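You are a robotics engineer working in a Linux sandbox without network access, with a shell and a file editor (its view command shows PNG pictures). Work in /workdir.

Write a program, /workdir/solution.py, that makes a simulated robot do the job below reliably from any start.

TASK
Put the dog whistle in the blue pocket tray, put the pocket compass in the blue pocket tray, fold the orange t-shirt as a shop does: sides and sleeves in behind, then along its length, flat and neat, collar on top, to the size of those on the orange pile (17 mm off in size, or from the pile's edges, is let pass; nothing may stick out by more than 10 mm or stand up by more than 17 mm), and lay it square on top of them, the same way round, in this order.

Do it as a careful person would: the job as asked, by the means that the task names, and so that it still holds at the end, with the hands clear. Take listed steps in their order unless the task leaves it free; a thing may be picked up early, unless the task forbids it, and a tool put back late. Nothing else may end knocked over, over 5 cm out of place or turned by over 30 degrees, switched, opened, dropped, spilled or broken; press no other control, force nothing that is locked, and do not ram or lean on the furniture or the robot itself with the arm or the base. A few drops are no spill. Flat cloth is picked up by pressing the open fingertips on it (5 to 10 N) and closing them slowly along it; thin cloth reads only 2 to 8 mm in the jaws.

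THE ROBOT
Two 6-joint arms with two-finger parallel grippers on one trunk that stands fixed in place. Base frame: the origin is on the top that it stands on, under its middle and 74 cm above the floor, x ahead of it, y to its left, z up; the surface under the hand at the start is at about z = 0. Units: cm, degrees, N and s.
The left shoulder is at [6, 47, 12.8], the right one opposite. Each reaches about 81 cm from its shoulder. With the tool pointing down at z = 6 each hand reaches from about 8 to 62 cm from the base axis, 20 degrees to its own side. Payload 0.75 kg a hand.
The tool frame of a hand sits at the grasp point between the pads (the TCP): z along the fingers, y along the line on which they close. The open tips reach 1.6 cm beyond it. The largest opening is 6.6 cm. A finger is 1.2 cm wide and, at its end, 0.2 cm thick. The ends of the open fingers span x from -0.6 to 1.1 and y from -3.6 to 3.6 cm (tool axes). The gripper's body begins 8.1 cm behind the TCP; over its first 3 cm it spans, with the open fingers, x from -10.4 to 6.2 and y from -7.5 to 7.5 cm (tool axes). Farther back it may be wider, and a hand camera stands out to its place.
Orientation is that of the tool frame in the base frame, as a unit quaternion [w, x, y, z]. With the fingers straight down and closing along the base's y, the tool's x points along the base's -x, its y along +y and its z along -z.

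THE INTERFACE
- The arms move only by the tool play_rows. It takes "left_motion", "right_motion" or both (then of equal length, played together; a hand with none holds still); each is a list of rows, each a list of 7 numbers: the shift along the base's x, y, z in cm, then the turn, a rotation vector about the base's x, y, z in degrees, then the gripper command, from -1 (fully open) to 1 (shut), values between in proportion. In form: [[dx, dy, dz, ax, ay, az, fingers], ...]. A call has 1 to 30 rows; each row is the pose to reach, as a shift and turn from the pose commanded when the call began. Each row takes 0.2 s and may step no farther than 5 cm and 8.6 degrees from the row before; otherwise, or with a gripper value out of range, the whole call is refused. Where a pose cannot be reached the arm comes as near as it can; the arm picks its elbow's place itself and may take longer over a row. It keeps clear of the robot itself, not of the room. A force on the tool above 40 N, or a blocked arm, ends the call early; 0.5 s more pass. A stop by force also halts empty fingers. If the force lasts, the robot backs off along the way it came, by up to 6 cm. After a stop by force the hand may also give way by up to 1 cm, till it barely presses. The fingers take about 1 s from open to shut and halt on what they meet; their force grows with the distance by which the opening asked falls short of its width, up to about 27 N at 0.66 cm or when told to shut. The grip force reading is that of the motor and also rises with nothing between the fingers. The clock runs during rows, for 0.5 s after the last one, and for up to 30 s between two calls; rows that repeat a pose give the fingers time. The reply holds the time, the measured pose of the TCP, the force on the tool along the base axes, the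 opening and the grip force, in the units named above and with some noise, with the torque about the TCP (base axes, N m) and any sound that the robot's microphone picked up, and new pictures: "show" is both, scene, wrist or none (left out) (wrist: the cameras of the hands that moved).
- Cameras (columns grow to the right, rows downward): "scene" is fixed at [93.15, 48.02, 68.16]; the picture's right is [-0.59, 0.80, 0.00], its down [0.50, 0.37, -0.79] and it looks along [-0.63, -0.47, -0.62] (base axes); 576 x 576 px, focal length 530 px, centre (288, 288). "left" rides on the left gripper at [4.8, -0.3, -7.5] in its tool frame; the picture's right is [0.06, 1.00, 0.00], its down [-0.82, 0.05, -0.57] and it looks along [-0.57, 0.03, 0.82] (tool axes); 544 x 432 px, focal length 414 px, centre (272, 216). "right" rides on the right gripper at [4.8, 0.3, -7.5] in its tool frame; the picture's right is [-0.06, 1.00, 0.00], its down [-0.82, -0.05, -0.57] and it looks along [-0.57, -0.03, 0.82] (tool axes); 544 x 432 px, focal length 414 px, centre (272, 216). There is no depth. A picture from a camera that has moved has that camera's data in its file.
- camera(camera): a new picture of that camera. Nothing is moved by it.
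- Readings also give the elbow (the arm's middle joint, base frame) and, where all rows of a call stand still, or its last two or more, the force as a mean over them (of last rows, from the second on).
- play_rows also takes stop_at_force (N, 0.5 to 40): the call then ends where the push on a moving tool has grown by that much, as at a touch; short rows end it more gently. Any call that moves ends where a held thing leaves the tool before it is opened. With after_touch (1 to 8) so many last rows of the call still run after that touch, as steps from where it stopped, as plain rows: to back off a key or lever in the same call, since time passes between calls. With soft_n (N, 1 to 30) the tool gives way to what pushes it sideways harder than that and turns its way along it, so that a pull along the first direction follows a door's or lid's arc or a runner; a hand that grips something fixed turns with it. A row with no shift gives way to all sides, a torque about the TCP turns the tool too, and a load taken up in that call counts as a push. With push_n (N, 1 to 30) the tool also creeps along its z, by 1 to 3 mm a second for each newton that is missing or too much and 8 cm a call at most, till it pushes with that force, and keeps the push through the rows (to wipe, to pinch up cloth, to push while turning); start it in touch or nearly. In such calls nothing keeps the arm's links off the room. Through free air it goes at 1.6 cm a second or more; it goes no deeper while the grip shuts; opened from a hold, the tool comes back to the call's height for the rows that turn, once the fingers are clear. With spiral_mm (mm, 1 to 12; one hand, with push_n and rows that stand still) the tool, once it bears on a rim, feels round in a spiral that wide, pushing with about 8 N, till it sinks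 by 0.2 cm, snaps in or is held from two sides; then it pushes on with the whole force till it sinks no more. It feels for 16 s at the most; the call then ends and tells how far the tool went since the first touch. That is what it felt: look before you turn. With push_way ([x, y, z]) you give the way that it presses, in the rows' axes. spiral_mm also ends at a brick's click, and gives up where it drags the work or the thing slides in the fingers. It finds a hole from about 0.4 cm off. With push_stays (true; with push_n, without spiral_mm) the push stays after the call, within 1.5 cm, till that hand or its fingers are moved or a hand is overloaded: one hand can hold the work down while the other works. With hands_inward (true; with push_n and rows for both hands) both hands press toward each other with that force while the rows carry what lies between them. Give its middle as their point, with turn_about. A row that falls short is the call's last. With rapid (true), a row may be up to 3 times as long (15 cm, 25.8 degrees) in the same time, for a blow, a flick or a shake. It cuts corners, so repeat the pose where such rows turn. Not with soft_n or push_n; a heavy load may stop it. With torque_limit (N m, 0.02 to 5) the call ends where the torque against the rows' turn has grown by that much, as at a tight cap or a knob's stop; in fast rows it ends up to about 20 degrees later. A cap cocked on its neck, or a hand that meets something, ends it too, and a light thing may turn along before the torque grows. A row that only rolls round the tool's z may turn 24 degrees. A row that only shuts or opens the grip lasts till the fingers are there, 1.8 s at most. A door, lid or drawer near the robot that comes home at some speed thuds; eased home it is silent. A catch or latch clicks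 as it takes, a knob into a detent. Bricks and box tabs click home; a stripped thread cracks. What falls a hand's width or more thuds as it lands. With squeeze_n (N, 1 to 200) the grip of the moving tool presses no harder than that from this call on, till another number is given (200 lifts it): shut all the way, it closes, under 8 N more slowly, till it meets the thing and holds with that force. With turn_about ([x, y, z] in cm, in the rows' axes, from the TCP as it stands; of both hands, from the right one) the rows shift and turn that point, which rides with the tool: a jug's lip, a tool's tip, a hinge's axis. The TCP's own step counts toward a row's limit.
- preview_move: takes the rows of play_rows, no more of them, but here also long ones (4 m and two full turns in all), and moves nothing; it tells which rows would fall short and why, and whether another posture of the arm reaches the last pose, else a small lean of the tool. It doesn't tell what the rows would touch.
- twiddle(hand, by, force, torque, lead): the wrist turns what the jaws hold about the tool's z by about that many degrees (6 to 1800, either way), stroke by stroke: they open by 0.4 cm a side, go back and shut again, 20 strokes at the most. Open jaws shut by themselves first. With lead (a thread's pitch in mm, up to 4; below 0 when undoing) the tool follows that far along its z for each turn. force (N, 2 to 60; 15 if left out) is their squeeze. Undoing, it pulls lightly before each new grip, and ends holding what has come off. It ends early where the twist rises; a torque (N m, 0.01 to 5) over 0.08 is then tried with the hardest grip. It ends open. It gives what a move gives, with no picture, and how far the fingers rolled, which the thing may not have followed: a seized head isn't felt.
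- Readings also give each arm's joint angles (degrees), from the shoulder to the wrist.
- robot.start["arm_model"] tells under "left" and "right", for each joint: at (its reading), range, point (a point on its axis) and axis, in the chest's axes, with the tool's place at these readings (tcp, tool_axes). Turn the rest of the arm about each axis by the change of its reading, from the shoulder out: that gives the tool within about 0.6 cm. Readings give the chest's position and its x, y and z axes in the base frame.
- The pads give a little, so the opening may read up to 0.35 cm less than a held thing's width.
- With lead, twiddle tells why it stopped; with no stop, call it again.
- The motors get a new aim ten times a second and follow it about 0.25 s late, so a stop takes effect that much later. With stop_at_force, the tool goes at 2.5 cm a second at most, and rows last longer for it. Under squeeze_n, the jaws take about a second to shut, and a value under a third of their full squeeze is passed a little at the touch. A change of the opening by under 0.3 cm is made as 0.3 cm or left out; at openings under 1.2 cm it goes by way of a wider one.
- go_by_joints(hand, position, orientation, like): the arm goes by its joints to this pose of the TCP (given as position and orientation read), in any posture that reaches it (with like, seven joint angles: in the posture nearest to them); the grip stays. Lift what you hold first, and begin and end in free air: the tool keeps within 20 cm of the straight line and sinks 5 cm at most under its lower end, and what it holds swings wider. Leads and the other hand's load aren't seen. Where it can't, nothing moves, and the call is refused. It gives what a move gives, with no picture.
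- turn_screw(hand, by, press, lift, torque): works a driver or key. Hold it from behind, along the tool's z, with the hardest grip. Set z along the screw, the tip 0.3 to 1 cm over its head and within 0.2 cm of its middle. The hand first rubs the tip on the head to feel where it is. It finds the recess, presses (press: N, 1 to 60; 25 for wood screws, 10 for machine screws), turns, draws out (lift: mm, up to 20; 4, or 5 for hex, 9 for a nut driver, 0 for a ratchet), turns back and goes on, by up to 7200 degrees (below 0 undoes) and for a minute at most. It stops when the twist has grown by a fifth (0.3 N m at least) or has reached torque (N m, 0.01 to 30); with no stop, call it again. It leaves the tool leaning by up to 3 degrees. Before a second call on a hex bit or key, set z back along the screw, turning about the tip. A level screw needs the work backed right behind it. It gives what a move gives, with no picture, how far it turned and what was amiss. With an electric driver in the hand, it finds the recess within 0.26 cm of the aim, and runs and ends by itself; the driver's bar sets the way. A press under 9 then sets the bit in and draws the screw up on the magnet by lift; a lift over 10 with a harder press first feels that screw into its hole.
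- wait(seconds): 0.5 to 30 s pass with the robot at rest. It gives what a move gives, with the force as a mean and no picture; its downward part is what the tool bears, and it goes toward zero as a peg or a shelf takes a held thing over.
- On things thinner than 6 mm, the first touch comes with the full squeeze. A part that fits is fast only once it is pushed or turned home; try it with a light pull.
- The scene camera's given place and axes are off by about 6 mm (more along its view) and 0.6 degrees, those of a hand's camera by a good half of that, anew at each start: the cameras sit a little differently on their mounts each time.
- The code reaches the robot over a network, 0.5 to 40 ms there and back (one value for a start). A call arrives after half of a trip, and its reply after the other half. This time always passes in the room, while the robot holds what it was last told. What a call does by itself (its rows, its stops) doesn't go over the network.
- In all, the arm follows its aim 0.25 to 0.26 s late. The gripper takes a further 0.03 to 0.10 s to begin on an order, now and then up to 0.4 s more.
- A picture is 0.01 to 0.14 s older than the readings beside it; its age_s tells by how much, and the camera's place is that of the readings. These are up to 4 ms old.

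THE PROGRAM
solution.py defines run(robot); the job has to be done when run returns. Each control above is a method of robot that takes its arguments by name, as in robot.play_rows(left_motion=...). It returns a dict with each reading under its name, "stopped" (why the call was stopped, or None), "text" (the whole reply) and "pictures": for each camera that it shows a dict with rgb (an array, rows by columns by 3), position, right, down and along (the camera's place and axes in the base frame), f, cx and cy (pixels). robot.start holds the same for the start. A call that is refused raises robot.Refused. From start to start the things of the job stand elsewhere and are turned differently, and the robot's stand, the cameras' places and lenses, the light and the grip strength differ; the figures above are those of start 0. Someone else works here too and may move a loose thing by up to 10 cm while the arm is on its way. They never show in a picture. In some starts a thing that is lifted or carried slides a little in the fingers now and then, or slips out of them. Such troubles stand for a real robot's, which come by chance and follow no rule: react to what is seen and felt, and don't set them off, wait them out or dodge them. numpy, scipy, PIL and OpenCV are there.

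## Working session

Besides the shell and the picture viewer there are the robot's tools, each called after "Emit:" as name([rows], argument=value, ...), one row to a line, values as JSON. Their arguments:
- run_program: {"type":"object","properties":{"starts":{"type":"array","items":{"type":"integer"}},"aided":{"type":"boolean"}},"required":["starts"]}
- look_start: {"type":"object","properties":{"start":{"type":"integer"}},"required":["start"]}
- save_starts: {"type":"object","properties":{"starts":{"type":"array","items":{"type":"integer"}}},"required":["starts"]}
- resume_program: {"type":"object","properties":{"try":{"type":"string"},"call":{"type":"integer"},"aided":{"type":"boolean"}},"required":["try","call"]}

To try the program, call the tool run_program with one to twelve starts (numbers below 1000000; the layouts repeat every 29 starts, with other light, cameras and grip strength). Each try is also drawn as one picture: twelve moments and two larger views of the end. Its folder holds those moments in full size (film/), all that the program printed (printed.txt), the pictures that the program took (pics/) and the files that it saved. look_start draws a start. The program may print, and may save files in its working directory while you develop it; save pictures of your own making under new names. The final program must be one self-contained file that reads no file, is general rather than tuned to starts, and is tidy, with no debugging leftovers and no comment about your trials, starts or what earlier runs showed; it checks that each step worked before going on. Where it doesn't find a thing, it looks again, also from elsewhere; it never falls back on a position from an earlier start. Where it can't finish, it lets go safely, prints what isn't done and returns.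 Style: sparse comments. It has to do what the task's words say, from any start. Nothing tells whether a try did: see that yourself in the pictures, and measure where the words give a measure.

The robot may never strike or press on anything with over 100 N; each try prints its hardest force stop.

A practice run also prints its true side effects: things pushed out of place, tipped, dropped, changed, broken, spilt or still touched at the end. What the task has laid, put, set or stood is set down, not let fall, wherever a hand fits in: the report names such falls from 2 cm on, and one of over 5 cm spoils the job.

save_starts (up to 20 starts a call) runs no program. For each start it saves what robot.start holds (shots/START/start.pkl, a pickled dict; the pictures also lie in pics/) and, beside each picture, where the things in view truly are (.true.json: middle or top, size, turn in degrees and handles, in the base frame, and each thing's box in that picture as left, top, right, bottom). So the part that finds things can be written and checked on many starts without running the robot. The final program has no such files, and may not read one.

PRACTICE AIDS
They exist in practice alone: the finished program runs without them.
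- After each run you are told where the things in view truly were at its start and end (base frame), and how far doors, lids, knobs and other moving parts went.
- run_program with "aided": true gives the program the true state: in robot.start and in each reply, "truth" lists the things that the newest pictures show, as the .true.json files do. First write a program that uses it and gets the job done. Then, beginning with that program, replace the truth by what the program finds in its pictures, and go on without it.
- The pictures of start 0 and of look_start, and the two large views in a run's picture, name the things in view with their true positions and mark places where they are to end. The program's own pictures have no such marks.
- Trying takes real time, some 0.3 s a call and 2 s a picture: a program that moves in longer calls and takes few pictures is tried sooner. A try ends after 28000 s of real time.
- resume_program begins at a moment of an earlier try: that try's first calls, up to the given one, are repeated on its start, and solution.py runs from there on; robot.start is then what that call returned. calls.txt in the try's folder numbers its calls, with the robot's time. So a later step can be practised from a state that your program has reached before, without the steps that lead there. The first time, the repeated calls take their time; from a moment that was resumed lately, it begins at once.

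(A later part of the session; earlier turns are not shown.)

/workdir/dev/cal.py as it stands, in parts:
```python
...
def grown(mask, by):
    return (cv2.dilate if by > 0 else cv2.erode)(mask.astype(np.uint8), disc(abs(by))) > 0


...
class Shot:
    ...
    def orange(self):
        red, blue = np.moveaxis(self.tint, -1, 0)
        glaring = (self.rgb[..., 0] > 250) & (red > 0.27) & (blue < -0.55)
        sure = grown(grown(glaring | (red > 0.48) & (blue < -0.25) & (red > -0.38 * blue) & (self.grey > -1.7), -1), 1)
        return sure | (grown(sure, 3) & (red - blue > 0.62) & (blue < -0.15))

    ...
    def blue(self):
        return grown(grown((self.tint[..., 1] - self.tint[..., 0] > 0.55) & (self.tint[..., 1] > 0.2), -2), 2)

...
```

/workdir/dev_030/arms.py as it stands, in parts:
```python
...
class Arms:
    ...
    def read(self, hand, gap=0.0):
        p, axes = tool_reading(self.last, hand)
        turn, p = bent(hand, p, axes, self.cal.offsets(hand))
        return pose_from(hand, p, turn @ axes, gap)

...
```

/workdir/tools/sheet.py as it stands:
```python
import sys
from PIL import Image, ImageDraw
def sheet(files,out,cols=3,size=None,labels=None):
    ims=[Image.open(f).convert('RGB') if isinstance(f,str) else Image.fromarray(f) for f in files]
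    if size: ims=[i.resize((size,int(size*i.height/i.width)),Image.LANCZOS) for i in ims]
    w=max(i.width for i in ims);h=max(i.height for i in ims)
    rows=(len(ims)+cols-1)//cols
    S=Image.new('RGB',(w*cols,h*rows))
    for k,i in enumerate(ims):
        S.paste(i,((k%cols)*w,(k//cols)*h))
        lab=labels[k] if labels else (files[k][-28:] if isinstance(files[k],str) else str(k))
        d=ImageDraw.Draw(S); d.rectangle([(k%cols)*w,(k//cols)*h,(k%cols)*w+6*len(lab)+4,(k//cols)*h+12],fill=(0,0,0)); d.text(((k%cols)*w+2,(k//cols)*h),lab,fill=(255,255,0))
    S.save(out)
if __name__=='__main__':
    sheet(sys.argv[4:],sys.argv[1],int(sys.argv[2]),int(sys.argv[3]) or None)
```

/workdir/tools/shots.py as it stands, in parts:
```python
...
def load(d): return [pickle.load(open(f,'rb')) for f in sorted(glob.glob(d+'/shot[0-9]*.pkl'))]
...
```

View /workdir/view/a.png

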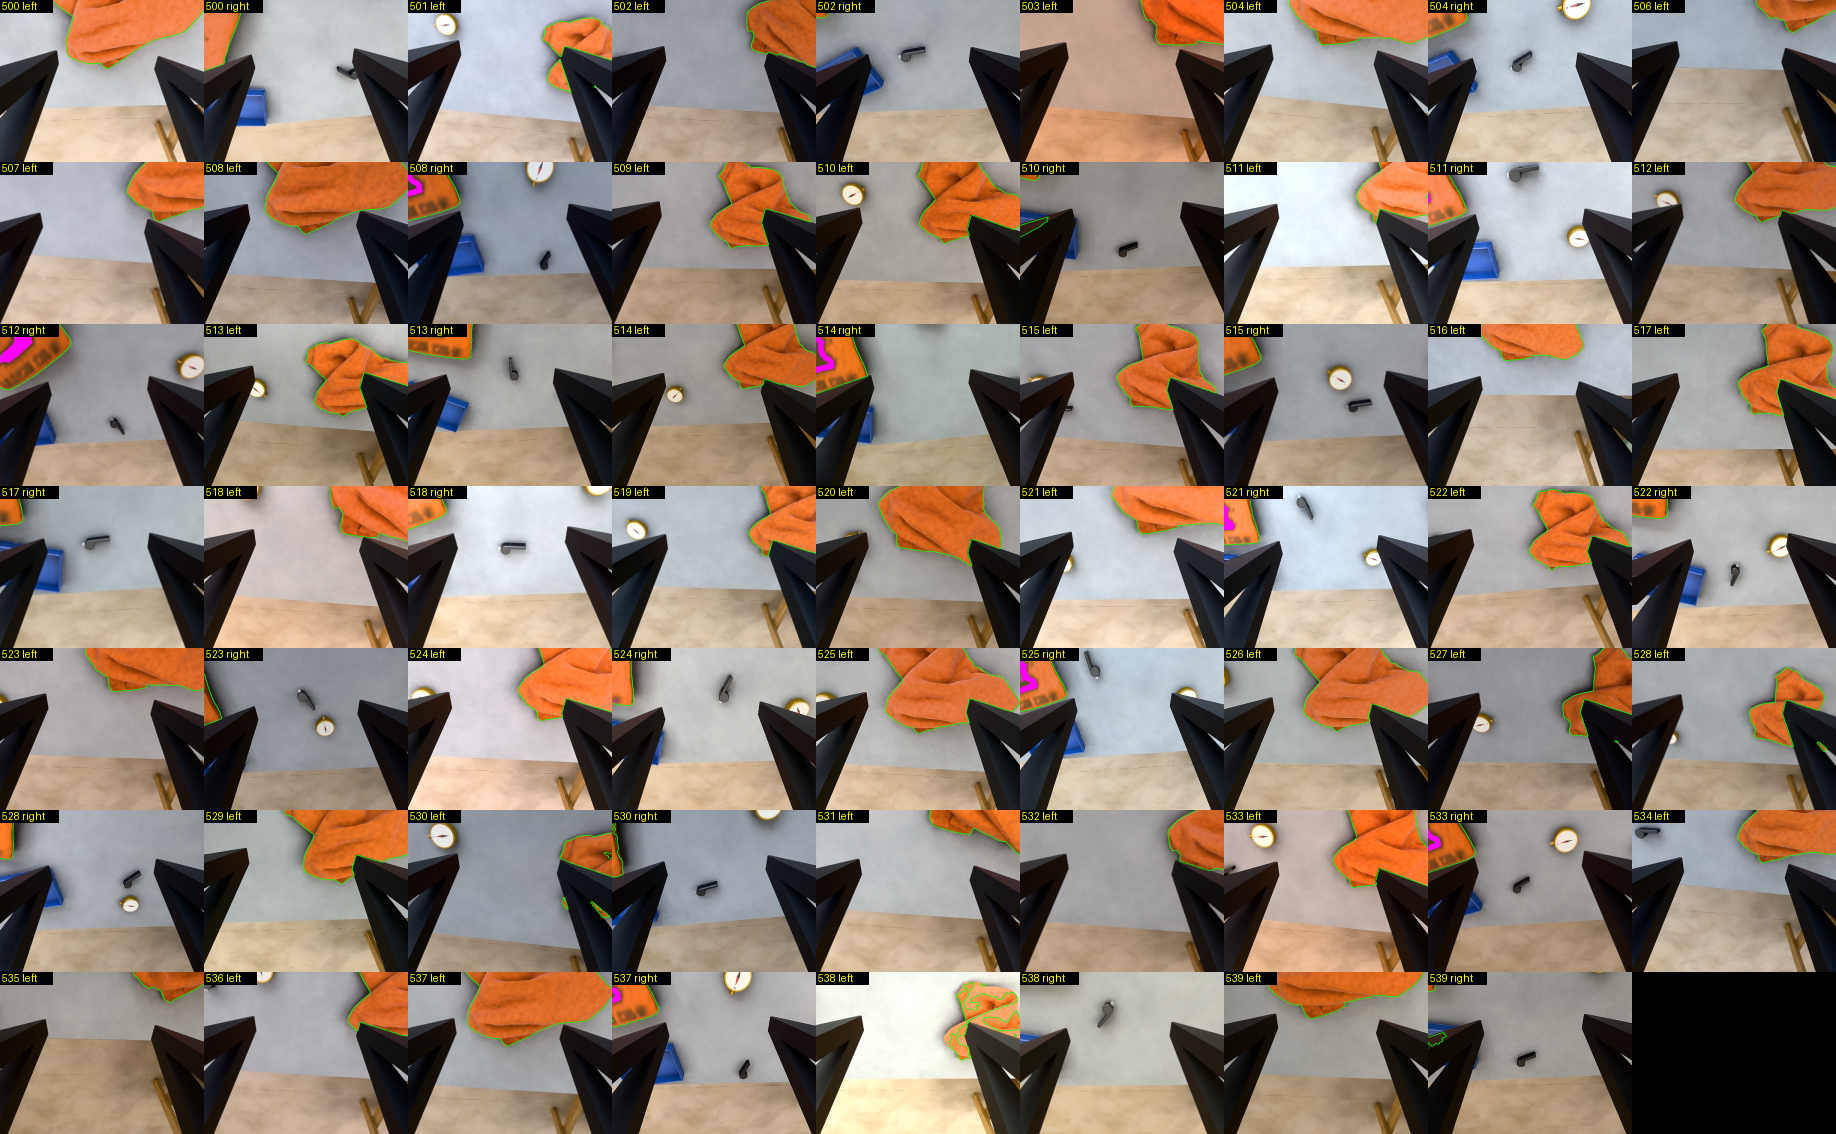

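View /workdir/view/b.png

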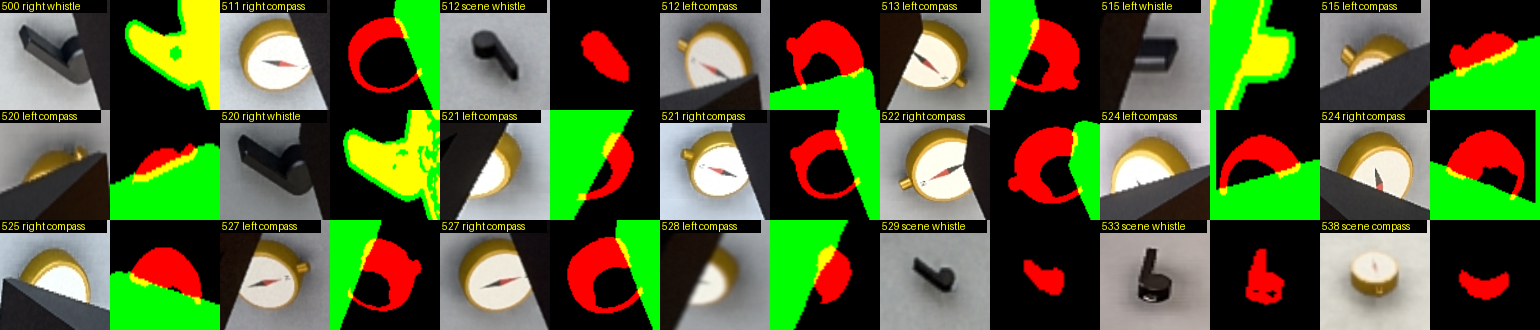

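```bash
cd /workdir; cat tools/build.sh; grep -n "def orange" -A28 dev/*.py | head -60; cat /tmp/p.py | head -60
```

```text
#!/bin/bash
cd /workdir; cat $(for f in "$@"; do echo dev/$f.py; done) > solution.py; python3 -c "import ast;ast.parse(open('solution.py').read())"; date
dev/cal.py:63:    def orange(self):
dev/cal.py-64-        red, blue = np.moveaxis(self.tint, -1, 0)
dev/cal.py-65-        glaring = (self.rgb[..., 0] > 250) & (red > 0.27) & (blue < -0.55)
dev/cal.py-66-        sure = grown(grown(glaring | (red > 0.48) & (blue < -0.25) & (red > -0.38 * blue) & (self.grey > -1.7), -1), 1)
dev/cal.py-67-        return sure | (grown(sure, 3) & (red - blue > 0.62) & (blue < -0.15))
dev/cal.py-68-
dev/cal.py-69-    def printed(self):
dev/cal.py-70-        red, blue = np.moveaxis(self.tint, -1, 0)
dev/cal.py-71-        return grown(grown((red < 0.4) & (blue < -0.25) & (self.grey < -0.65) & (self.grey > -1.5), -1), 1)
dev/cal.py-72-
dev/cal.py-73-    def cloth(self):
dev/cal.py-74-        orange = self.orange()
dev/cal.py-75-        return ndimage.binary_fill_holes(ndimage.binary_propagation(orange, mask=orange | grown(self.printed(), 1) & grown(orange, 14)))
dev/cal.py-76-
dev/cal.py-77-    def blue(self):
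dev/cal.py-78-        return grown(grown((self.tint[..., 1] - self.tint[..., 0] > 0.55) & (self.tint[..., 1] > 0.2), -2), 2)
dev/cal.py-79-
dev/cal.py-80-    def brass(self):
dev/cal.py-81-        return (self.tint[..., 1] < -0.4) & (self.tint[..., 0] < -0.36 * self.tint[..., 1])
dev/cal.py-82-
dev/cal.py-83-    def dark(self):
dev/cal.py-84-        return (self.grey < -0.45) & (self.tint[..., 1] > -0.25) & ~grown(self.orange() | self.blue(), 2)
dev/cal.py-85-
dev/cal.py-86-    def hidden(self):
dev/cal.py-87-        """Fingers and arms: whatever is dark and runs out of the picture, and the picture's rim."""
dev/cal.py-88-        rim = np.pad(np.zeros(np.subtract(self.grey.shape, 2), bool), 1, constant_values=True)
dev/cal.py-89-        black = (self.grey < -1.35) & ~grown(self.orange() | self.blue(), 2)
dev/cal.py-90-        parts = ndimage.label((self.dark() & (self.grey < -0.7)) | black | rim)[0]
dev/cal.py-91-        return grown(parts == parts[0, 0], 4)
--
dev/see.py:98:def orange_cells(shots, z):
dev/see.py-99-    seen = sum(s.cam.plan(~s.hidden(), z) for s in shots)
dev/see.py-100-    return sum(s.cam.plan(s.cloth() & ~s.hidden(), z) for s in shots) > 0.6 * np.maximum(seen, 1)
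exec(open('/workdir/tools/lib.py').read())
import json
ims=[];labs=[];miss=[];ml=[]
for k in range(500,540):
    st=pickle.load(open(f'/workdir/shots/{k}/start.pkl','rb'));row=[]
    for c in ('scene','left','right'):
        s=Shot(c,st);T=json.load(open(f'/workdir/shots/{k}/pics/000_{c}.true.json'))['things'];o=c[0]+':'
        hid=s.hidden()
        for kind,n in (('whistle','dog whistle'),('compass','pocket compass'),('tray','blue pocket tray')):
            t=[t for t in T if t['name']==n and 'box' in t]
            if not t: continue
            l,u,r,b=map(int,t[0]['box']);H,W=hid.shape
            if l<6 or u<6 or r>W-6 or b>H-6: continue
            F=sightings(s,kind);P=[s.cam.pixel(middle(f),1) for f in F]
            ok=[f.sum()/16 for f,p in zip(F,P) if l<p[0]<r and u<p[1]<b]
            o+=f'{kind[0]}{ok[0]:.0f} ' if ok else kind[0].upper()+'! '
            if not ok:
                w=np.s_[max(0,u-15):b+15,max(0,l-15):r+15];m=np.uint8(255*np.dstack([likenesses(s,kind)[0],hid,s.orange()]))
                miss.append(np.hstack([cv2.resize(x[w],(110,110)) for x in (s.rgb,m)]));ml.append(f'{k} {c} {kind}')
        row.append(o.ljust(20)+'L%.2f'%(np.log(blur(s.rgb,1.2)+4).mean(-1)-s.grey)[0,0])
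        if c!='scene' and s.orange().sum()>1500:
            im=s.rgb.copy();cl=s.cloth();im[cl&~grown(cl,-2)]=(0,255,0);im[s.printed()&cl]=(255,0,255);ims.append(cv2.resize(im,(204,162),interpolation=cv2.INTER_AREA));labs.append(f'{k} {c}')
    print(k,*row)
contact(ims,'view/a.png',9,None,labs);contact(miss,'view/b.png',7,None,ml)
```

```bash
cd /workdir; export OMP_NUM_THREADS=1; tools/build.sh core cal arms see things shirt cloth flat fold pile job dev exp; cat > /tmp/q.py <<'E'
exec(open('/workdir/tools/lib.py').read())
ims=[]
for k in range(500,540):
    st=pickle.load(open(f'/workdir/shots/{k}/start.pkl','rb'))
    for c in ('scene','left','right'):
        s=Shot(c,st);red,blue=np.moveaxis(s.tint,-1,0);o=s.orange()
        weak=(s.rgb[...,0]>250)&(red>0.17)&(blue<-0.45)
        n=grown(grown(weak|o,-1),1)&~o
        if n.sum()>60:
            print(k,c,o.sum(),n.sum(),np.percentile(red[n],[5,50,95]).round(2),np.percentile(blue[n],[5,50,95]).round(2))
            im=s.rgb.copy();im[n]=(0,255,0);ims.append(np.hstack([cv2.resize(x,(272,216)) for x in (s.rgb,im)]))
contact(ims[:12],'view/a.png',3,None,None)
E
python3 /tmp/q.py
```

```text
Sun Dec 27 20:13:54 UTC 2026
518 right 8881 170 [0.5 0.5 0.5] [-0.5 -0.5 -0.5]
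538 left 12993 635 [0.5 0.5 0.5] [-0.5 -0.5 -0.5]
```

```bash
cd /workdir; export OMP_NUM_THREADS=1; sed -n 40,63p dev/cal.py; cat > /tmp/q2.py <<'E'
exec(open('/workdir/tools/lib.py').read())
st=pickle.load(open('/workdir/shots/538/start.pkl','rb'));s=Shot('left',st);red,blue=np.moveaxis(s.tint,-1,0);o=s.orange()
im=s.rgb.copy();im[o&~grown(o,-1)]=(0,255,0)
cv2.imwrite('/workdir/view/a.png',np.hstack([s.rgb,im])[...,::-1])
np.set_printoptions(linewidth=200)
ys,xs=np.nonzero(o);print(xs.min(),xs.max(),ys.min(),ys.max())
for y in range(ys.min(),ys.max(),25):
    print([(tuple(s.rgb[y,x]),round(float(red[y,x]),2),round(float(blue[y,x]),2),int(o[y,x])) for x in range(xs.min(),xs.max(),60)].__repr__().replace('np.uint8',''))
E
python3 /tmp/q2.py
```

```text
class Shot:
    def __init__(self, name, reply):
        pic = reply["pictures"][name]
        self.name, self.rgb = name, np.asarray(pic["rgb"])
        self.given = Camera(vec(*pic["position"]), np.array([pic["right"], pic["down"], pic["along"]], float).T,
                            pic["f"], vec(pic["cx"], pic["cy"]) - 0.5)
        self.cam = self.given
        self.tool = tool_reading(reply, name) if name in HANDS else None
        light = np.log(blur(self.rgb, 1.2) + 4)
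        self.grey = light.mean(-1)
        self.tint = light[..., ::2] - light[..., 1:2]
        spot = self.given.ground(np.stack(np.mgrid[:self.rgb.shape[0], :self.rgb.shape[1]][::-1], -1))
        likely = (np.abs(spot - (25, 0)) < (25, 50)).all(-1) & (np.abs(self.tint).max(-1) < 0.3) & (self.grey > 4.1)
        if likely.sum() > 500:
            self.tint -= np.median(self.tint[likely], 0)
        self.grey -= np.median(self.grey[likely]) if likely.sum() > 500 else 5.0

    def bare(self):
        smooth = np.hypot(*np.gradient(blur(self.grey, 1.5))) < 0.012
        return grown((np.linalg.norm(self.tint, axis=-1) < 0.06) & (np.abs(self.grey) < 0.35) & smooth, -3)

    def orange(self):
356 543 27 235
[(((246), (249), (238)), -0.0, 0.0, 0), (((219), (151), (117)), 0.36, -0.22, 0), (((218), (213), (201)), 0.03, -0.01, 0), (((237), (235), (224)), 0.02, -0.01, 0)]
[(((248), (248), (238)), 0.0, -0.0, 0), (((255), (168), (107)), 0.42, -0.39, 0), (((255), (181), (129)), 0.35, -0.29, 0), (((229), (224), (213)), 0.03, -0.01, 0)]
[(((244), (244), (233)), 0.0, -0.01, 0), (((253), (147), (74)), 0.53, -0.57, 1), (((255), (121), (42)), 0.76, -1.01, 1), (((252), (162), (99)), 0.42, -0.4, 0)]
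[(((232), (231), (221)), 0.01, -0.0, 0), (((253), (155), (85)), 0.49, -0.51, 1), (((254), (163), (106)), 0.44, -0.37, 0), (((245), (158), (106)), 0.38, -0.27, 0)]
[(((209), (206), (197)), 0.02, -0.0, 0), (((254), (157), (93)), 0.47, -0.45, 0), (((255), (149), (77)), 0.53, -0.58, 1), (((254), (137), (53)), 0.61, -0.84, 1)]
[(((117), (94), (82)), 0.22, -0.09, 0), (((56), (52), (44)), 0.09, -0.1, 0), (((255), (167), (104)), 0.42, -0.41, 0), (((255), (166), (110)), 0.47, -0.39, 1)]
[(((255), (168), (107)), 0.43, -0.4, 0), (((54), (49), (42)), 0.09, -0.1, 0), (((45), (41), (34)), 0.08, -0.12, 0), (((99), (75), (62)), 0.28, -0.17, 0)]
[(((233), (184), (152)), 0.25, -0.16, 0), (((56), (51), (44)), 0.09, -0.1, 0), (((45), (41), (34)), 0.08, -0.13, 0), (((77), (77), (70)), 0.02, -0.04, 0)]
[(((227), (227), (214)), 0.01, -0.01, 0), (((57), (49), (40)), 0.23, -0.18, 0), (((47), (44), (37)), 0.09, -0.11, 0), (((43), (38), (29)), 0.12, -0.2, 0)]
```

View /workdir/view/a.png

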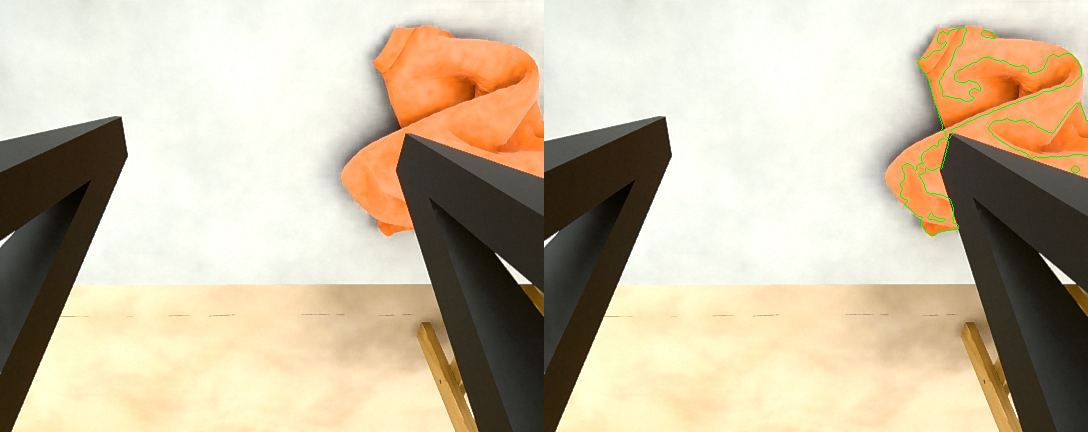

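```bash
cd /workdir; export OMP_NUM_THREADS=1; cat > /tmp/q.py <<'E'
exec(open('/workdir/tools/lib.py').read())
ims=[]
def new(self):
        red, blue = np.moveaxis(self.tint, -1, 0)
        glaring = (self.rgb[..., 0] > 245) & (red > 0.27) & (red - blue > 0.56)
        sure = grown(grown(glaring | (red > 0.48) & (blue < -0.25) & (red > -0.38 * blue) & (self.grey > -1.7), -1), 1)
        return sure | (grown(sure, 3) & (red - blue > 0.62) & (blue < -0.15))
for k in range(500,540):
    st=pickle.load(open(f'/workdir/shots/{k}/start.pkl','rb'))
    for c in ('scene','left','right'):
        s=Shot(c,st);o=s.orange();n=new(s)&~o
        if n.sum()>30:
            print(k,c,o.sum(),n.sum())
            im=s.rgb.copy();im[n]=(0,255,0);ims.append(np.hstack([cv2.resize(x,(272,216)) for x in (s.rgb,im)]))
contact(ims[:12],'view/a.png',3,None,None)
E
python3 /tmp/q.py
```

```text
511 left 23093 273
518 right 8881 344
535 scene 19949 54
538 left 12993 8863
```

View /workdir/view/a.png

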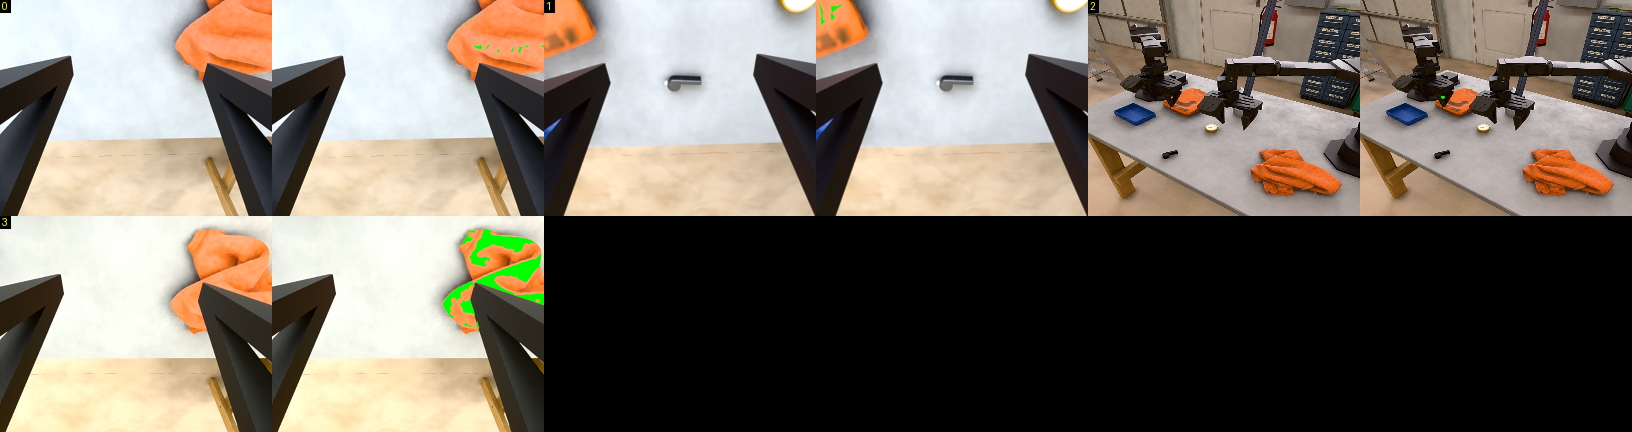

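```bash
cd /workdir; export OMP_NUM_THREADS=1; python3 - <<'E'
p='dev/cal.py';s=open(p).read()
a='glaring = (self.rgb[..., 0] > 250) & (red > 0.27) & (blue < -0.55)'
assert a in s
open(p,'w').write(s.replace(a,'glaring = (self.rgb[..., 0] > 245) & (red > 0.27) & (red - blue > 0.56)'))
E
tools/build.sh core cal arms see things shirt cloth flat fold pile job; cp -r dev dev_031; cp solution.py solution_031.py; wc -l solution.py; grep -n "PATIENCE" solution.py; grep -n "open(\|pickle\|truth\|imwrite" solution.py; python3 -m pyflakes solution.py 2>&1 | head; python3 -c "import solution"; cat dev/job.py
```

```text
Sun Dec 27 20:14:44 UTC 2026
1937 solution.py
1182:PATIENCE = 1900
1407:    while arms.clock() < PATIENCE:
1892:    allowed = -0.1 if arms.clock() < PATIENCE - 400 else 2.5
python3.13: No module named pyflakes


def loading_place(site, packet):
    """A place for the pile before the packet, turned toward that as little as the lay and the way back allow."""
    def box_for(turn):
        return Box(packet.point(packet.size[0] / 2 + 2.6 + PILE / 2 @ np.abs(along(askew - turn)), 0), rotated(site.pile.axis, turn), PILE)

    def cost(turn):
        back = route(box_for(turn), replace(box_for(turn), centre=site.pile.centre), [site.tray], 0)
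        return abs(turn) / 12 + 3 * max(0, 1.0 - clearances(passed(back[:-1]), [site.tray]).min())

    askew = wrap(heading(-packet.axis) - heading(site.pile.axis))
    return box_for(min({np.clip(askew - np.clip(askew, -most, most), -19, 19) for most in (6, 0)}, key=cost))


def fit_on_pile(arms, site, sheet, packet):
    """Lays the packet on the pile that stands before it; gives the misfit."""
    target = replace(site.pile, centre=site.pile.point(0, DRIFT))
    for thickness in (0.42, 0.42, 0.05, 0.05):
        try:
            lay_on_pile(arms, sheet, packet, target, thickness)
            return misfit(arms, target, over_the_edges)
        except Mishap:
            give_up_hold(arms, (32, 30))
        sheet = look_over(arms, site, packet.centre, 46, 1.5)
        if not (packet := as_packet(sheet, site)):
            break
    return np.inf


def slide_stack(arms, pile, place, tray):
    """Slides the pile gently to a place, with the shirt on it; gives where it stands."""
    shifts = np.array(list(product(np.linspace(-2, 2, 9), repeat=2)))
    room_left = clearances(np.c_[place + shifts, np.full(len(shifts), heading(pile.axis))], [tray])
    goal = replace(pile, centre=place + shifts[np.argmin(0.3 * np.linalg.norm(shifts, axis=1) + np.maximum(0, 1.2 - room_left))])
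    for press in (6, 6, 8, 8):
        slide_pile(arms, pile, replace(goal, centre=goal.centre + 0.04 * (goal.centre - pile.centre)), [tray], press, True)
        points = stack_in(top_views(arms, goal, 0), goal)
        pile = replace(goal, centre=points.mean(0)) if len(points) else see_pile(arms, goal)
        if norm(pile.centre - place) < 3.5:
            return pile
    raise Unfinished("the pile could not be slid to its place")


def stack_shirt(arms, site, sheet, packet):
    """Brings the pile up to the packet, lays that on top and slides the pile back. Gives the misfit, or None to begin anew."""
    arms.go(parked("left"))
    pile = see_pile(arms, site.pile)
    if norm(pile.centre - site.pile.centre) > 3:
        site = replace(site, pile=pile)
    near = replace(site, pile=bring_pile(arms, pile, loading_place(site, packet), [site.tray, packet]))
    del arms.obstacles["pile"]
    allowed = -0.1 if arms.clock() < PATIENCE - 400 else 2.5
    if fit_on_pile(arms, near, sheet, packet) < allowed:
        pile = slide_stack(arms, near.pile, site.pile.centre, site.tray)
        pat_down(arms, pile)
        if (off := misfit(arms, pile, out_of_shape)) < allowed:
            return off
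        near = replace(site, pile=slide_stack(arms, pile, near.pile.centre, site.tray))
    take_off(arms, near)
    bring_pile(arms, see_pile(arms, near.pile), site.pile, [site.tray])
    arms.obstacles["pile"] = site.pile, PILE_TOP
    return None


def do_job(arms, todo):
    shots = first_look(arms)
    table, pile = Table(shots), find_pile(arms, shots)
    guesses = {kind: agreed(shots, kind, table) for kind in ("tray", "whistle", "compass")}
    guesses = {kind: None if cells is None else middle(cells) for kind, cells in guesses.items()}
    tray = see_tray(arms, guesses["tray"], table)[1]
    for kind, end in (("whistle", -1), ("compass", 1)):
        tray = stow(arms, kind, end, guesses[kind], tray, table, pile)
        todo.pop(0)
    site = Site(pile, tray, table.edge)
    arms.obstacles = {"pile": (pile, PILE_TOP), "tray": (tray, TRAY_TOP)}
    heap = Sheet([shot for shot in shots if shot.cam.p[2] > 35], pile, site.front)
    centre = middle(heap.cells) if heap.area > 50 else vec(32, 25)
    while (off := stack_shirt(arms, site, *fold_shirt(arms, site, look_over(arms, site, centre, 46)))) is None:
        centre = vec(32, 32)
    if off > 0:
        raise Unfinished(f"the t-shirt lies on the pile, but {10 * off:.1f} mm farther out than is let pass")
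    todo.pop(0)


def run(robot):
    arms = Arms(robot)
    todo = ["putting the whistle in the tray", "putting the compass in the tray", "folding the t-shirt and laying it square on the pile"]
    try:
        do_job(arms, todo)
    except (Unfinished, Mishap) as trouble:
        print(f"Stopped: {trouble}.")
    try:
        give_up_hold(arms)
    except Mishap as trouble:
        print(f"The hands could not be parked: {trouble}.")
    if todo:
        print(f"Not done: {'; '.join(todo)}.")
```

Emit:
run_program(starts=[113,114,115,116,117,118,119,120,121,122], aided=false)

```text
start 113: the program ran to its end; ended at 403 s after 196 calls; force stops 0; side effects: none; picture: runs/033_start113/film.png
truly, at the start (base frame, cm): dog whistle middle [54.9, -11.5, 0.9], turned 106.0 degrees; blue pocket tray top [51.5, -28.7, 0.4], turned 99.0 degrees; pocket compass middle [41.0, 1.8, 0.9], turned 126.0 degrees; orange t-shirt middle [38.0, 42.4, 2.2], its own corners (two of the hem, then the upper outer ends) [[42.2, 40.6, 0.1], [38.5, 43.9, 2.2], [46.6, 36.1, 0.3], [40.8, 50.0, 0.1]], the middle of its top edge [28.3, 34.2, 0.4], 24% lying open; folded orange t-shirt middle [28.7, -23.6, 3.1], turned 87.0 degrees; folded orange t-shirt middle [27.7, -23.7, 1.0], turned 85.0 degrees; pocket tray middle [51.5, -28.7, 1.4], turned 99.0 degrees
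truly, at the end (base frame, cm): dog whistle middle [52.3, -32.9, 1.3], turned -35.0 degrees; blue pocket tray top [51.6, -28.4, 0.4], turned 99.0 degrees; pocket compass middle [51.0, -25.0, 1.3], turned 125.0 degrees; orange t-shirt middle [29.6, -23.0, 5.4], its own corners (two of the hem, then the upper outer ends) [[19.6, -26.9, 5.1], [22.4, -18.1, 5.7], [25.6, -26.4, 5.4], [24.6, -19.1, 6.2]], the middle of its top edge [18.3, -21.7, 4.3], 28% lying open; folded orange t-shirt middle [29.2, -23.3, 3.1], turned 82.0 degrees; folded orange t-shirt middle [28.4, -23.0, 1.0], turned 81.0 degrees; pocket tray middle [51.6, -28.4, 1.4], turned 99.0 degrees

start 114: the program ran to its end; ended at 387 s after 192 calls; force stops 0; side effects: none; picture: runs/033_start114/film.png
truly, at the start (base frame, cm): dog whistle middle [48.3, 1.4, 0.9], turned -119.0 degrees; blue pocket tray top [47.3, -33.3, 0.4], turned 95.0 degrees; pocket compass middle [41.1, 5.0, 0.9], turned 60.0 degrees; orange t-shirt middle [34.2, 22.5, 2.2], its own corners (two of the hem, then the upper outer ends) [[37.6, 19.4, 0.1], [35.3, 23.7, 2.2], [40.2, 13.7, 0.3], [39.4, 28.7, 0.1]], the middle of its top edge [22.4, 18.1, 0.4], 24% lying open; folded orange t-shirt middle [22.5, -27.1, 3.1], turned 112.0 degrees; folded orange t-shirt middle [21.6, -27.9, 1.0], turned 109.0 degrees; pocket tray middle [47.3, -33.3, 1.4], turned 95.0 degrees
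truly, at the end (base frame, cm): dog whistle middle [47.6, -36.8, 1.3], turned -149.0 degrees; blue pocket tray top [47.3, -33.3, 0.4], turned 95.0 degrees; pocket compass middle [47.1, -30.1, 1.3], turned 89.0 degrees; orange t-shirt middle [24.1, -25.4, 5.4], its own corners (two of the hem, then the upper outer ends) [[15.3, -31.0, 5.5], [15.7, -20.7, 4.9], [21.9, -28.7, 5.1], [18.1, -24.4, 5.9]], the middle of its top edge [13.2, -27.7, 4.3], 27% lying open; folded orange t-shirt middle [22.6, -25.4, 3.1], turned 93.0 degrees; folded orange t-shirt middle [21.5, -26.0, 1.0], turned 91.0 degrees; pocket tray middle [47.3, -33.3, 1.4], turned 95.0 degrees

start 115: the program ran to its end; ended at 410 s after 200 calls; force stops 0; side effects: none; picture: runs/033_start115/film.png
truly, at the start (base frame, cm): dog whistle middle [35.0, -24.8, 0.9], turned 19.0 degrees; blue pocket tray top [52.1, -44.9, 0.4], turned 84.0 degrees; pocket compass middle [48.8, -7.7, 0.9], turned 159.0 degrees; orange t-shirt middle [33.4, 15.6, 2.2], its own corners (two of the hem, then the upper outer ends) [[37.6, 13.6, 0.1], [34.1, 17.1, 2.2], [41.7, 8.9, 0.3], [36.7, 23.1, 0.1]], the middle of its top edge [23.3, 8.0, 0.4], 24% lying open; folded orange t-shirt middle [31.2, -45.0, 3.1], turned 88.0 degrees; folded orange t-shirt middle [30.2, -45.1, 1.0], turned 86.0 degrees; pocket tray middle [52.1, -44.9, 1.4], turned 84.0 degrees
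truly, at the end (base frame, cm): dog whistle middle [52.1, -47.6, 1.3], turned 9.0 degrees; blue pocket tray top [52.1, -44.9, 0.4], turned 84.0 degrees; pocket compass middle [52.4, -41.5, 1.3], turned 61.0 degrees; orange t-shirt middle [32.7, -44.7, 5.3], its own corners (two of the hem, then the upper outer ends) [[22.5, -48.6, 4.7], [23.8, -40.3, 4.8], [29.1, -44.9, 5.2], [28.5, -40.7, 5.5]], the middle of its top edge [21.2, -44.7, 4.3], 28% lying open; folded orange t-shirt middle [31.7, -44.8, 3.1], turned 87.0 degrees; folded orange t-shirt middle [30.7, -44.8, 1.0], turned 84.0 degrees; pocket tray middle [52.1, -44.9, 1.4], turned 84.0 degrees

start 116: the program ran to its end; ended at 941 s after 429 calls; force stops 0; side effects: none; picture: runs/033_start116/film.png
truly, at the start (base frame, cm): dog whistle middle [50.6, -10.0, 0.9], turned -24.0 degrees; blue pocket tray top [51.2, -25.1, 0.4], turned 71.0 degrees; pocket compass middle [43.4, 0.5, 0.9], turned -152.0 degrees; orange t-shirt middle [43.9, 33.8, 2.2], its own corners (two of the hem, then the upper outer ends) [[48.2, 31.9, 0.1], [44.6, 35.2, 2.2], [52.4, 27.4, 0.3], [46.9, 41.3, 0.1]], the middle of its top edge [34.1, 25.8, 0.4], 24% lying open; folded orange t-shirt middle [24.2, -27.4, 3.1], turned 77.0 degrees; folded orange t-shirt middle [23.3, -27.3, 1.0], turned 75.0 degrees; pocket tray middle [51.2, -25.1, 1.4], turned 71.0 degrees
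truly, at the end (base frame, cm): dog whistle middle [50.4, -27.9, 1.3], turned -7.0 degrees; blue pocket tray top [51.0, -25.0, 0.4], turned 71.0 degrees; pocket compass middle [52.3, -21.5, 1.3], turned -173.0 degrees; orange t-shirt middle [25.7, -25.7, 5.4], its own corners (two of the hem, then the upper outer ends) [[16.2, -27.1, 4.8], [19.0, -20.9, 4.3], [19.5, -24.0, 5.3], [21.3, -21.4, 6.0]], the middle of its top edge [14.4, -24.0, 4.3], 28% lying open; folded orange t-shirt middle [24.4, -26.8, 3.1], turned 80.0 degrees; folded orange t-shirt middle [23.5, -26.3, 1.0], turned 76.0 degrees; pocket tray middle [51.0, -25.0, 1.4], turned 71.0 degrees

start 117: the program ran to its end; ended at 411 s after 203 calls; force stops 0; side effects: none; picture: runs/033_start117/film.png
truly, at the start (base frame, cm): dog whistle middle [38.3, -20.3, 0.9], turned 29.0 degrees; blue pocket tray top [53.9, -47.3, 0.4], turned 95.0 degrees; pocket compass middle [45.4, -15.8, 0.9], turned 99.0 degrees; orange t-shirt middle [32.9, 16.7, 2.2], its own corners (two of the hem, then the upper outer ends) [[36.9, 14.5, 0.1], [33.6, 18.1, 2.2], [40.8, 9.6, 0.3], [36.5, 24.0, 0.1]], the middle of its top edge [22.4, 9.5, 0.4], 24% lying open; folded orange t-shirt middle [32.8, -49.3, 3.1], turned 95.0 degrees; folded orange t-shirt middle [31.6, -50.0, 1.0], turned 93.0 degrees; pocket tray middle [53.9, -47.3, 1.4], turned 95.0 degrees
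truly, at the end (base frame, cm): dog whistle middle [54.7, -51.2, 1.3], turned -30.0 degrees; blue pocket tray top [54.4, -47.4, 0.4], turned 94.0 degrees; pocket compass middle [53.6, -44.4, 1.3], turned 118.0 degrees; orange t-shirt middle [34.6, -49.0, 5.3], its own corners (two of the hem, then the upper outer ends) [[25.6, -52.5, 4.8], [25.2, -45.3, 5.0], [33.0, -53.2, 5.1], [29.9, -46.8, 6.0]], the middle of its top edge [23.7, -51.4, 4.3], 27% lying open; folded orange t-shirt middle [33.8, -48.6, 3.1], turned 94.0 degrees; folded orange t-shirt middle [32.5, -49.2, 1.0], turned 92.0 degrees; pocket tray middle [54.4, -47.4, 1.4], turned 94.0 degrees

start 118: the program ran to its end; ended at 400 s after 194 calls; force stops 0; side effects: none; picture: runs/033_start118/film.png
truly, at the start (base frame, cm): dog whistle middle [39.6, -8.1, 0.9], turned 152.0 degrees; blue pocket tray top [52.4, -31.8, 0.4], turned 72.0 degrees; pocket compass middle [44.7, 7.1, 0.9], turned -60.0 degrees; orange t-shirt middle [38.9, 38.3, 2.2], its own corners (two of the hem, then the upper outer ends) [[43.1, 36.5, 0.1], [39.5, 39.8, 2.2], [47.4, 32.0, 0.3], [41.8, 45.9, 0.1]], the middle of its top edge [29.1, 30.2, 0.4], 24% lying open; folded orange t-shirt middle [29.3, -32.2, 3.1], turned 74.0 degrees; folded orange t-shirt middle [28.3, -32.3, 1.0], turned 72.0 degrees; pocket tray middle [52.4, -31.8, 1.4], turned 72.0 degrees
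truly, at the end (base frame, cm): dog whistle middle [51.1, -35.0, 1.3], turned -178.0 degrees; blue pocket tray top [52.4, -31.8, 0.4], turned 72.0 degrees; pocket compass middle [53.6, -28.9, 1.3], turned -78.0 degrees; orange t-shirt middle [31.1, -32.7, 5.4], its own corners (two of the hem, then the upper outer ends) [[22.0, -35.1, 4.7], [23.2, -25.7, 5.0], [29.9, -34.1, 5.3], [27.6, -27.7, 5.9]], the middle of its top edge [19.8, -31.6, 4.3], 27% lying open; folded orange t-shirt middle [29.9, -32.9, 3.1], turned 82.0 degrees; folded orange t-shirt middle [29.0, -32.6, 1.0], turned 80.0 degrees; pocket tray middle [52.4, -31.8, 1.4], turned 72.0 degrees

start 119: the program ran to its end; ended at 411 s after 206 calls; force stops 0; side effects: none; picture: runs/033_start119/film.png
truly, at the start (base frame, cm): dog whistle middle [34.3, -31.4, 0.9], turned -172.0 degrees; blue pocket tray top [53.2, -45.6, 0.4], turned 96.0 degrees; pocket compass middle [43.5, -10.2, 0.9], turned -25.0 degrees; orange t-shirt middle [39.5, 13.8, 2.2], its own corners (two of the hem, then the upper outer ends) [[43.9, 12.7, 0.1], [39.8, 15.3, 2.2], [48.9, 8.8, 0.3], [41.2, 21.7, 0.1]], the middle of its top edge [31.1, 4.3, 0.4], 24% lying open; folded orange t-shirt middle [31.7, -48.0, 3.1], turned 101.0 degrees; folded orange t-shirt middle [30.6, -49.3, 1.0], turned 98.0 degrees; pocket tray middle [53.2, -45.6, 1.4], turned 96.0 degrees
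truly, at the end (base frame, cm): dog whistle middle [53.7, -47.5, 1.3], turned 144.0 degrees; blue pocket tray top [53.5, -45.0, 0.4], turned 96.0 degrees; pocket compass middle [52.7, -41.6, 1.3], turned -114.0 degrees; orange t-shirt middle [33.6, -48.1, 5.4], its own corners (two of the hem, then the upper outer ends) [[26.0, -52.1, 4.8], [26.3, -44.2, 5.4], [31.1, -52.4, 5.4], [27.9, -46.4, 6.0]], the middle of its top edge [21.8, -49.2, 4.3], 28% lying open; folded orange t-shirt middle [32.4, -48.1, 3.1], turned 99.0 degrees; folded orange t-shirt middle [31.3, -49.2, 1.0], turned 96.0 degrees; pocket tray middle [53.5, -45.0, 1.4], turned 96.0 degrees

start 120: the program ran to its end; ended at 434 s after 223 calls; force stops 0; side effects: none; picture: runs/033_start120/film.png
truly, at the start (base frame, cm): dog whistle middle [58.1, -20.3, 0.9], turned 118.0 degrees; blue pocket tray top [52.1, -33.8, 0.4], turned 87.0 degrees; pocket compass middle [36.9, -5.8, 0.9], turned 46.0 degrees; orange t-shirt middle [38.7, 21.7, 2.2], its own corners (two of the hem, then the upper outer ends) [[43.2, 20.8, 0.1], [39.0, 23.2, 2.2], [48.4, 17.3, 0.3], [39.9, 29.7, 0.1]], the middle of its top edge [30.9, 11.7, 0.4], 24% lying open; folded orange t-shirt middle [30.5, -39.7, 3.1], turned 66.0 degrees; folded orange t-shirt middle [29.6, -40.1, 1.0], turned 63.0 degrees
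truly, at the end (base frame, cm): dog whistle middle [51.3, -37.1, 1.3], turned -168.0 degrees; blue pocket tray top [52.1, -33.8, 0.4], turned 87.0 degrees; pocket compass middle [52.0, -31.1, 1.3], turned 6.0 degrees; orange t-shirt middle [32.4, -40.5, 5.5], its own corners (two of the hem, then the upper outer ends) [[23.9, -38.6, 5.6], [26.0, -35.5, 5.2], [28.2, -41.4, 5.0], [28.6, -36.9, 6.7]], the middle of its top edge [20.7, -39.2, 4.3], 26% lying open; folded orange t-shirt middle [31.4, -40.1, 3.1], turned 75.0 degrees; folded orange t-shirt middle [30.5, -40.2, 1.0], turned 72.0 degrees; pocket tray middle [52.1, -33.8, 1.4], turned 87.0 degrees

start 121: the program ran to its end; ended at 956 s after 431 calls; force stops 0; side effects: none; picture: runs/033_start121/film.png
truly, at the start (base frame, cm): dog whistle middle [41.4, -6.8, 0.9], turned 159.0 degrees; blue pocket tray top [51.0, -23.0, 0.4], turned 57.0 degrees; pocket compass middle [47.0, 5.7, 0.9], turned 15.0 degrees; orange t-shirt middle [43.4, 36.5, 2.2], its own corners (two of the hem, then the upper outer ends) [[46.8, 33.4, 0.1], [44.5, 37.7, 2.2], [49.3, 27.6, 0.3], [48.7, 42.6, 0.1]], the middle of its top edge [31.5, 32.3, 0.4], 24% lying open; folded orange t-shirt middle [24.8, -27.7, 3.1], turned 75.0 degrees; pocket tray middle [51.0, -23.0, 1.4], turned 57.0 degrees; folded orange t-shirt middle [23.9, -27.7, 1.0], turned 72.0 degrees
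truly, at the end (base frame, cm): dog whistle middle [48.6, -25.5, 1.3], turned 174.0 degrees; blue pocket tray top [50.8, -23.2, 0.4], turned 56.0 degrees; pocket compass middle [52.6, -20.9, 1.3], turned -20.0 degrees; orange t-shirt middle [25.3, -27.1, 5.5], its own corners (two of the hem, then the upper outer ends) [[17.1, -30.0, 5.4], [20.3, -21.4, 4.3], [21.2, -30.1, 5.5], [19.7, -22.7, 5.7]], the middle of its top edge [15.8, -25.7, 4.5], 27% lying open; folded orange t-shirt middle [25.2, -27.8, 3.1], turned 82.0 degrees; folded orange t-shirt middle [24.3, -27.4, 1.0], turned 79.0 degrees; pocket tray middle [50.8, -23.2, 1.4], turned 56.0 degrees

start 122: the program ran to its end; ended at 414 s after 206 calls; force stops 0; side effects: none; picture: runs/033_start122/film.png
truly, at the start (base frame, cm): dog whistle middle [43.5, 3.5, 0.9], turned 128.0 degrees; blue pocket tray top [46.1, -23.2, 0.4], turned 100.0 degrees; pocket compass middle [51.3, 3.5, 0.9], turned 173.0 degrees; orange t-shirt middle [44.0, 38.2, 2.2], its own corners (two of the hem, then the upper outer ends) [[47.1, 34.8, 0.1], [45.2, 39.2, 2.2], [49.2, 28.8, 0.3], [49.8, 43.8, 0.1]], the middle of its top edge [31.8, 34.8, 0.4], 24% lying open; pocket tray middle [46.1, -23.2, 1.4], turned 100.0 degrees; folded orange t-shirt middle [23.9, -28.1, 3.1], turned 70.0 degrees; folded orange t-shirt middle [23.0, -28.4, 1.0], turned 68.0 degrees
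truly, at the end (base frame, cm): dog whistle middle [45.3, -27.1, 1.3], turned -42.0 degrees; blue pocket tray top [44.8, -23.2, 0.4], turned 100.0 degrees; pocket compass middle [44.1, -20.1, 1.3], turned -180.0 degrees; orange t-shirt middle [25.4, -27.9, 5.4], its own corners (two of the hem, then the upper outer ends) [[16.7, -29.4, 4.9], [20.5, -20.9, 4.5], [22.2, -31.5, 5.5], [23.1, -22.7, 6.0]], the middle of its top edge [12.9, -25.4, 4.3], 28% lying open; folded orange t-shirt middle [24.2, -28.0, 3.1], turned 81.0 degrees; folded orange t-shirt middle [23.3, -27.8, 1.0], turned 78.0 degrees; pocket tray middle [44.8, -23.2, 1.4], turned 100.0 degrees
```

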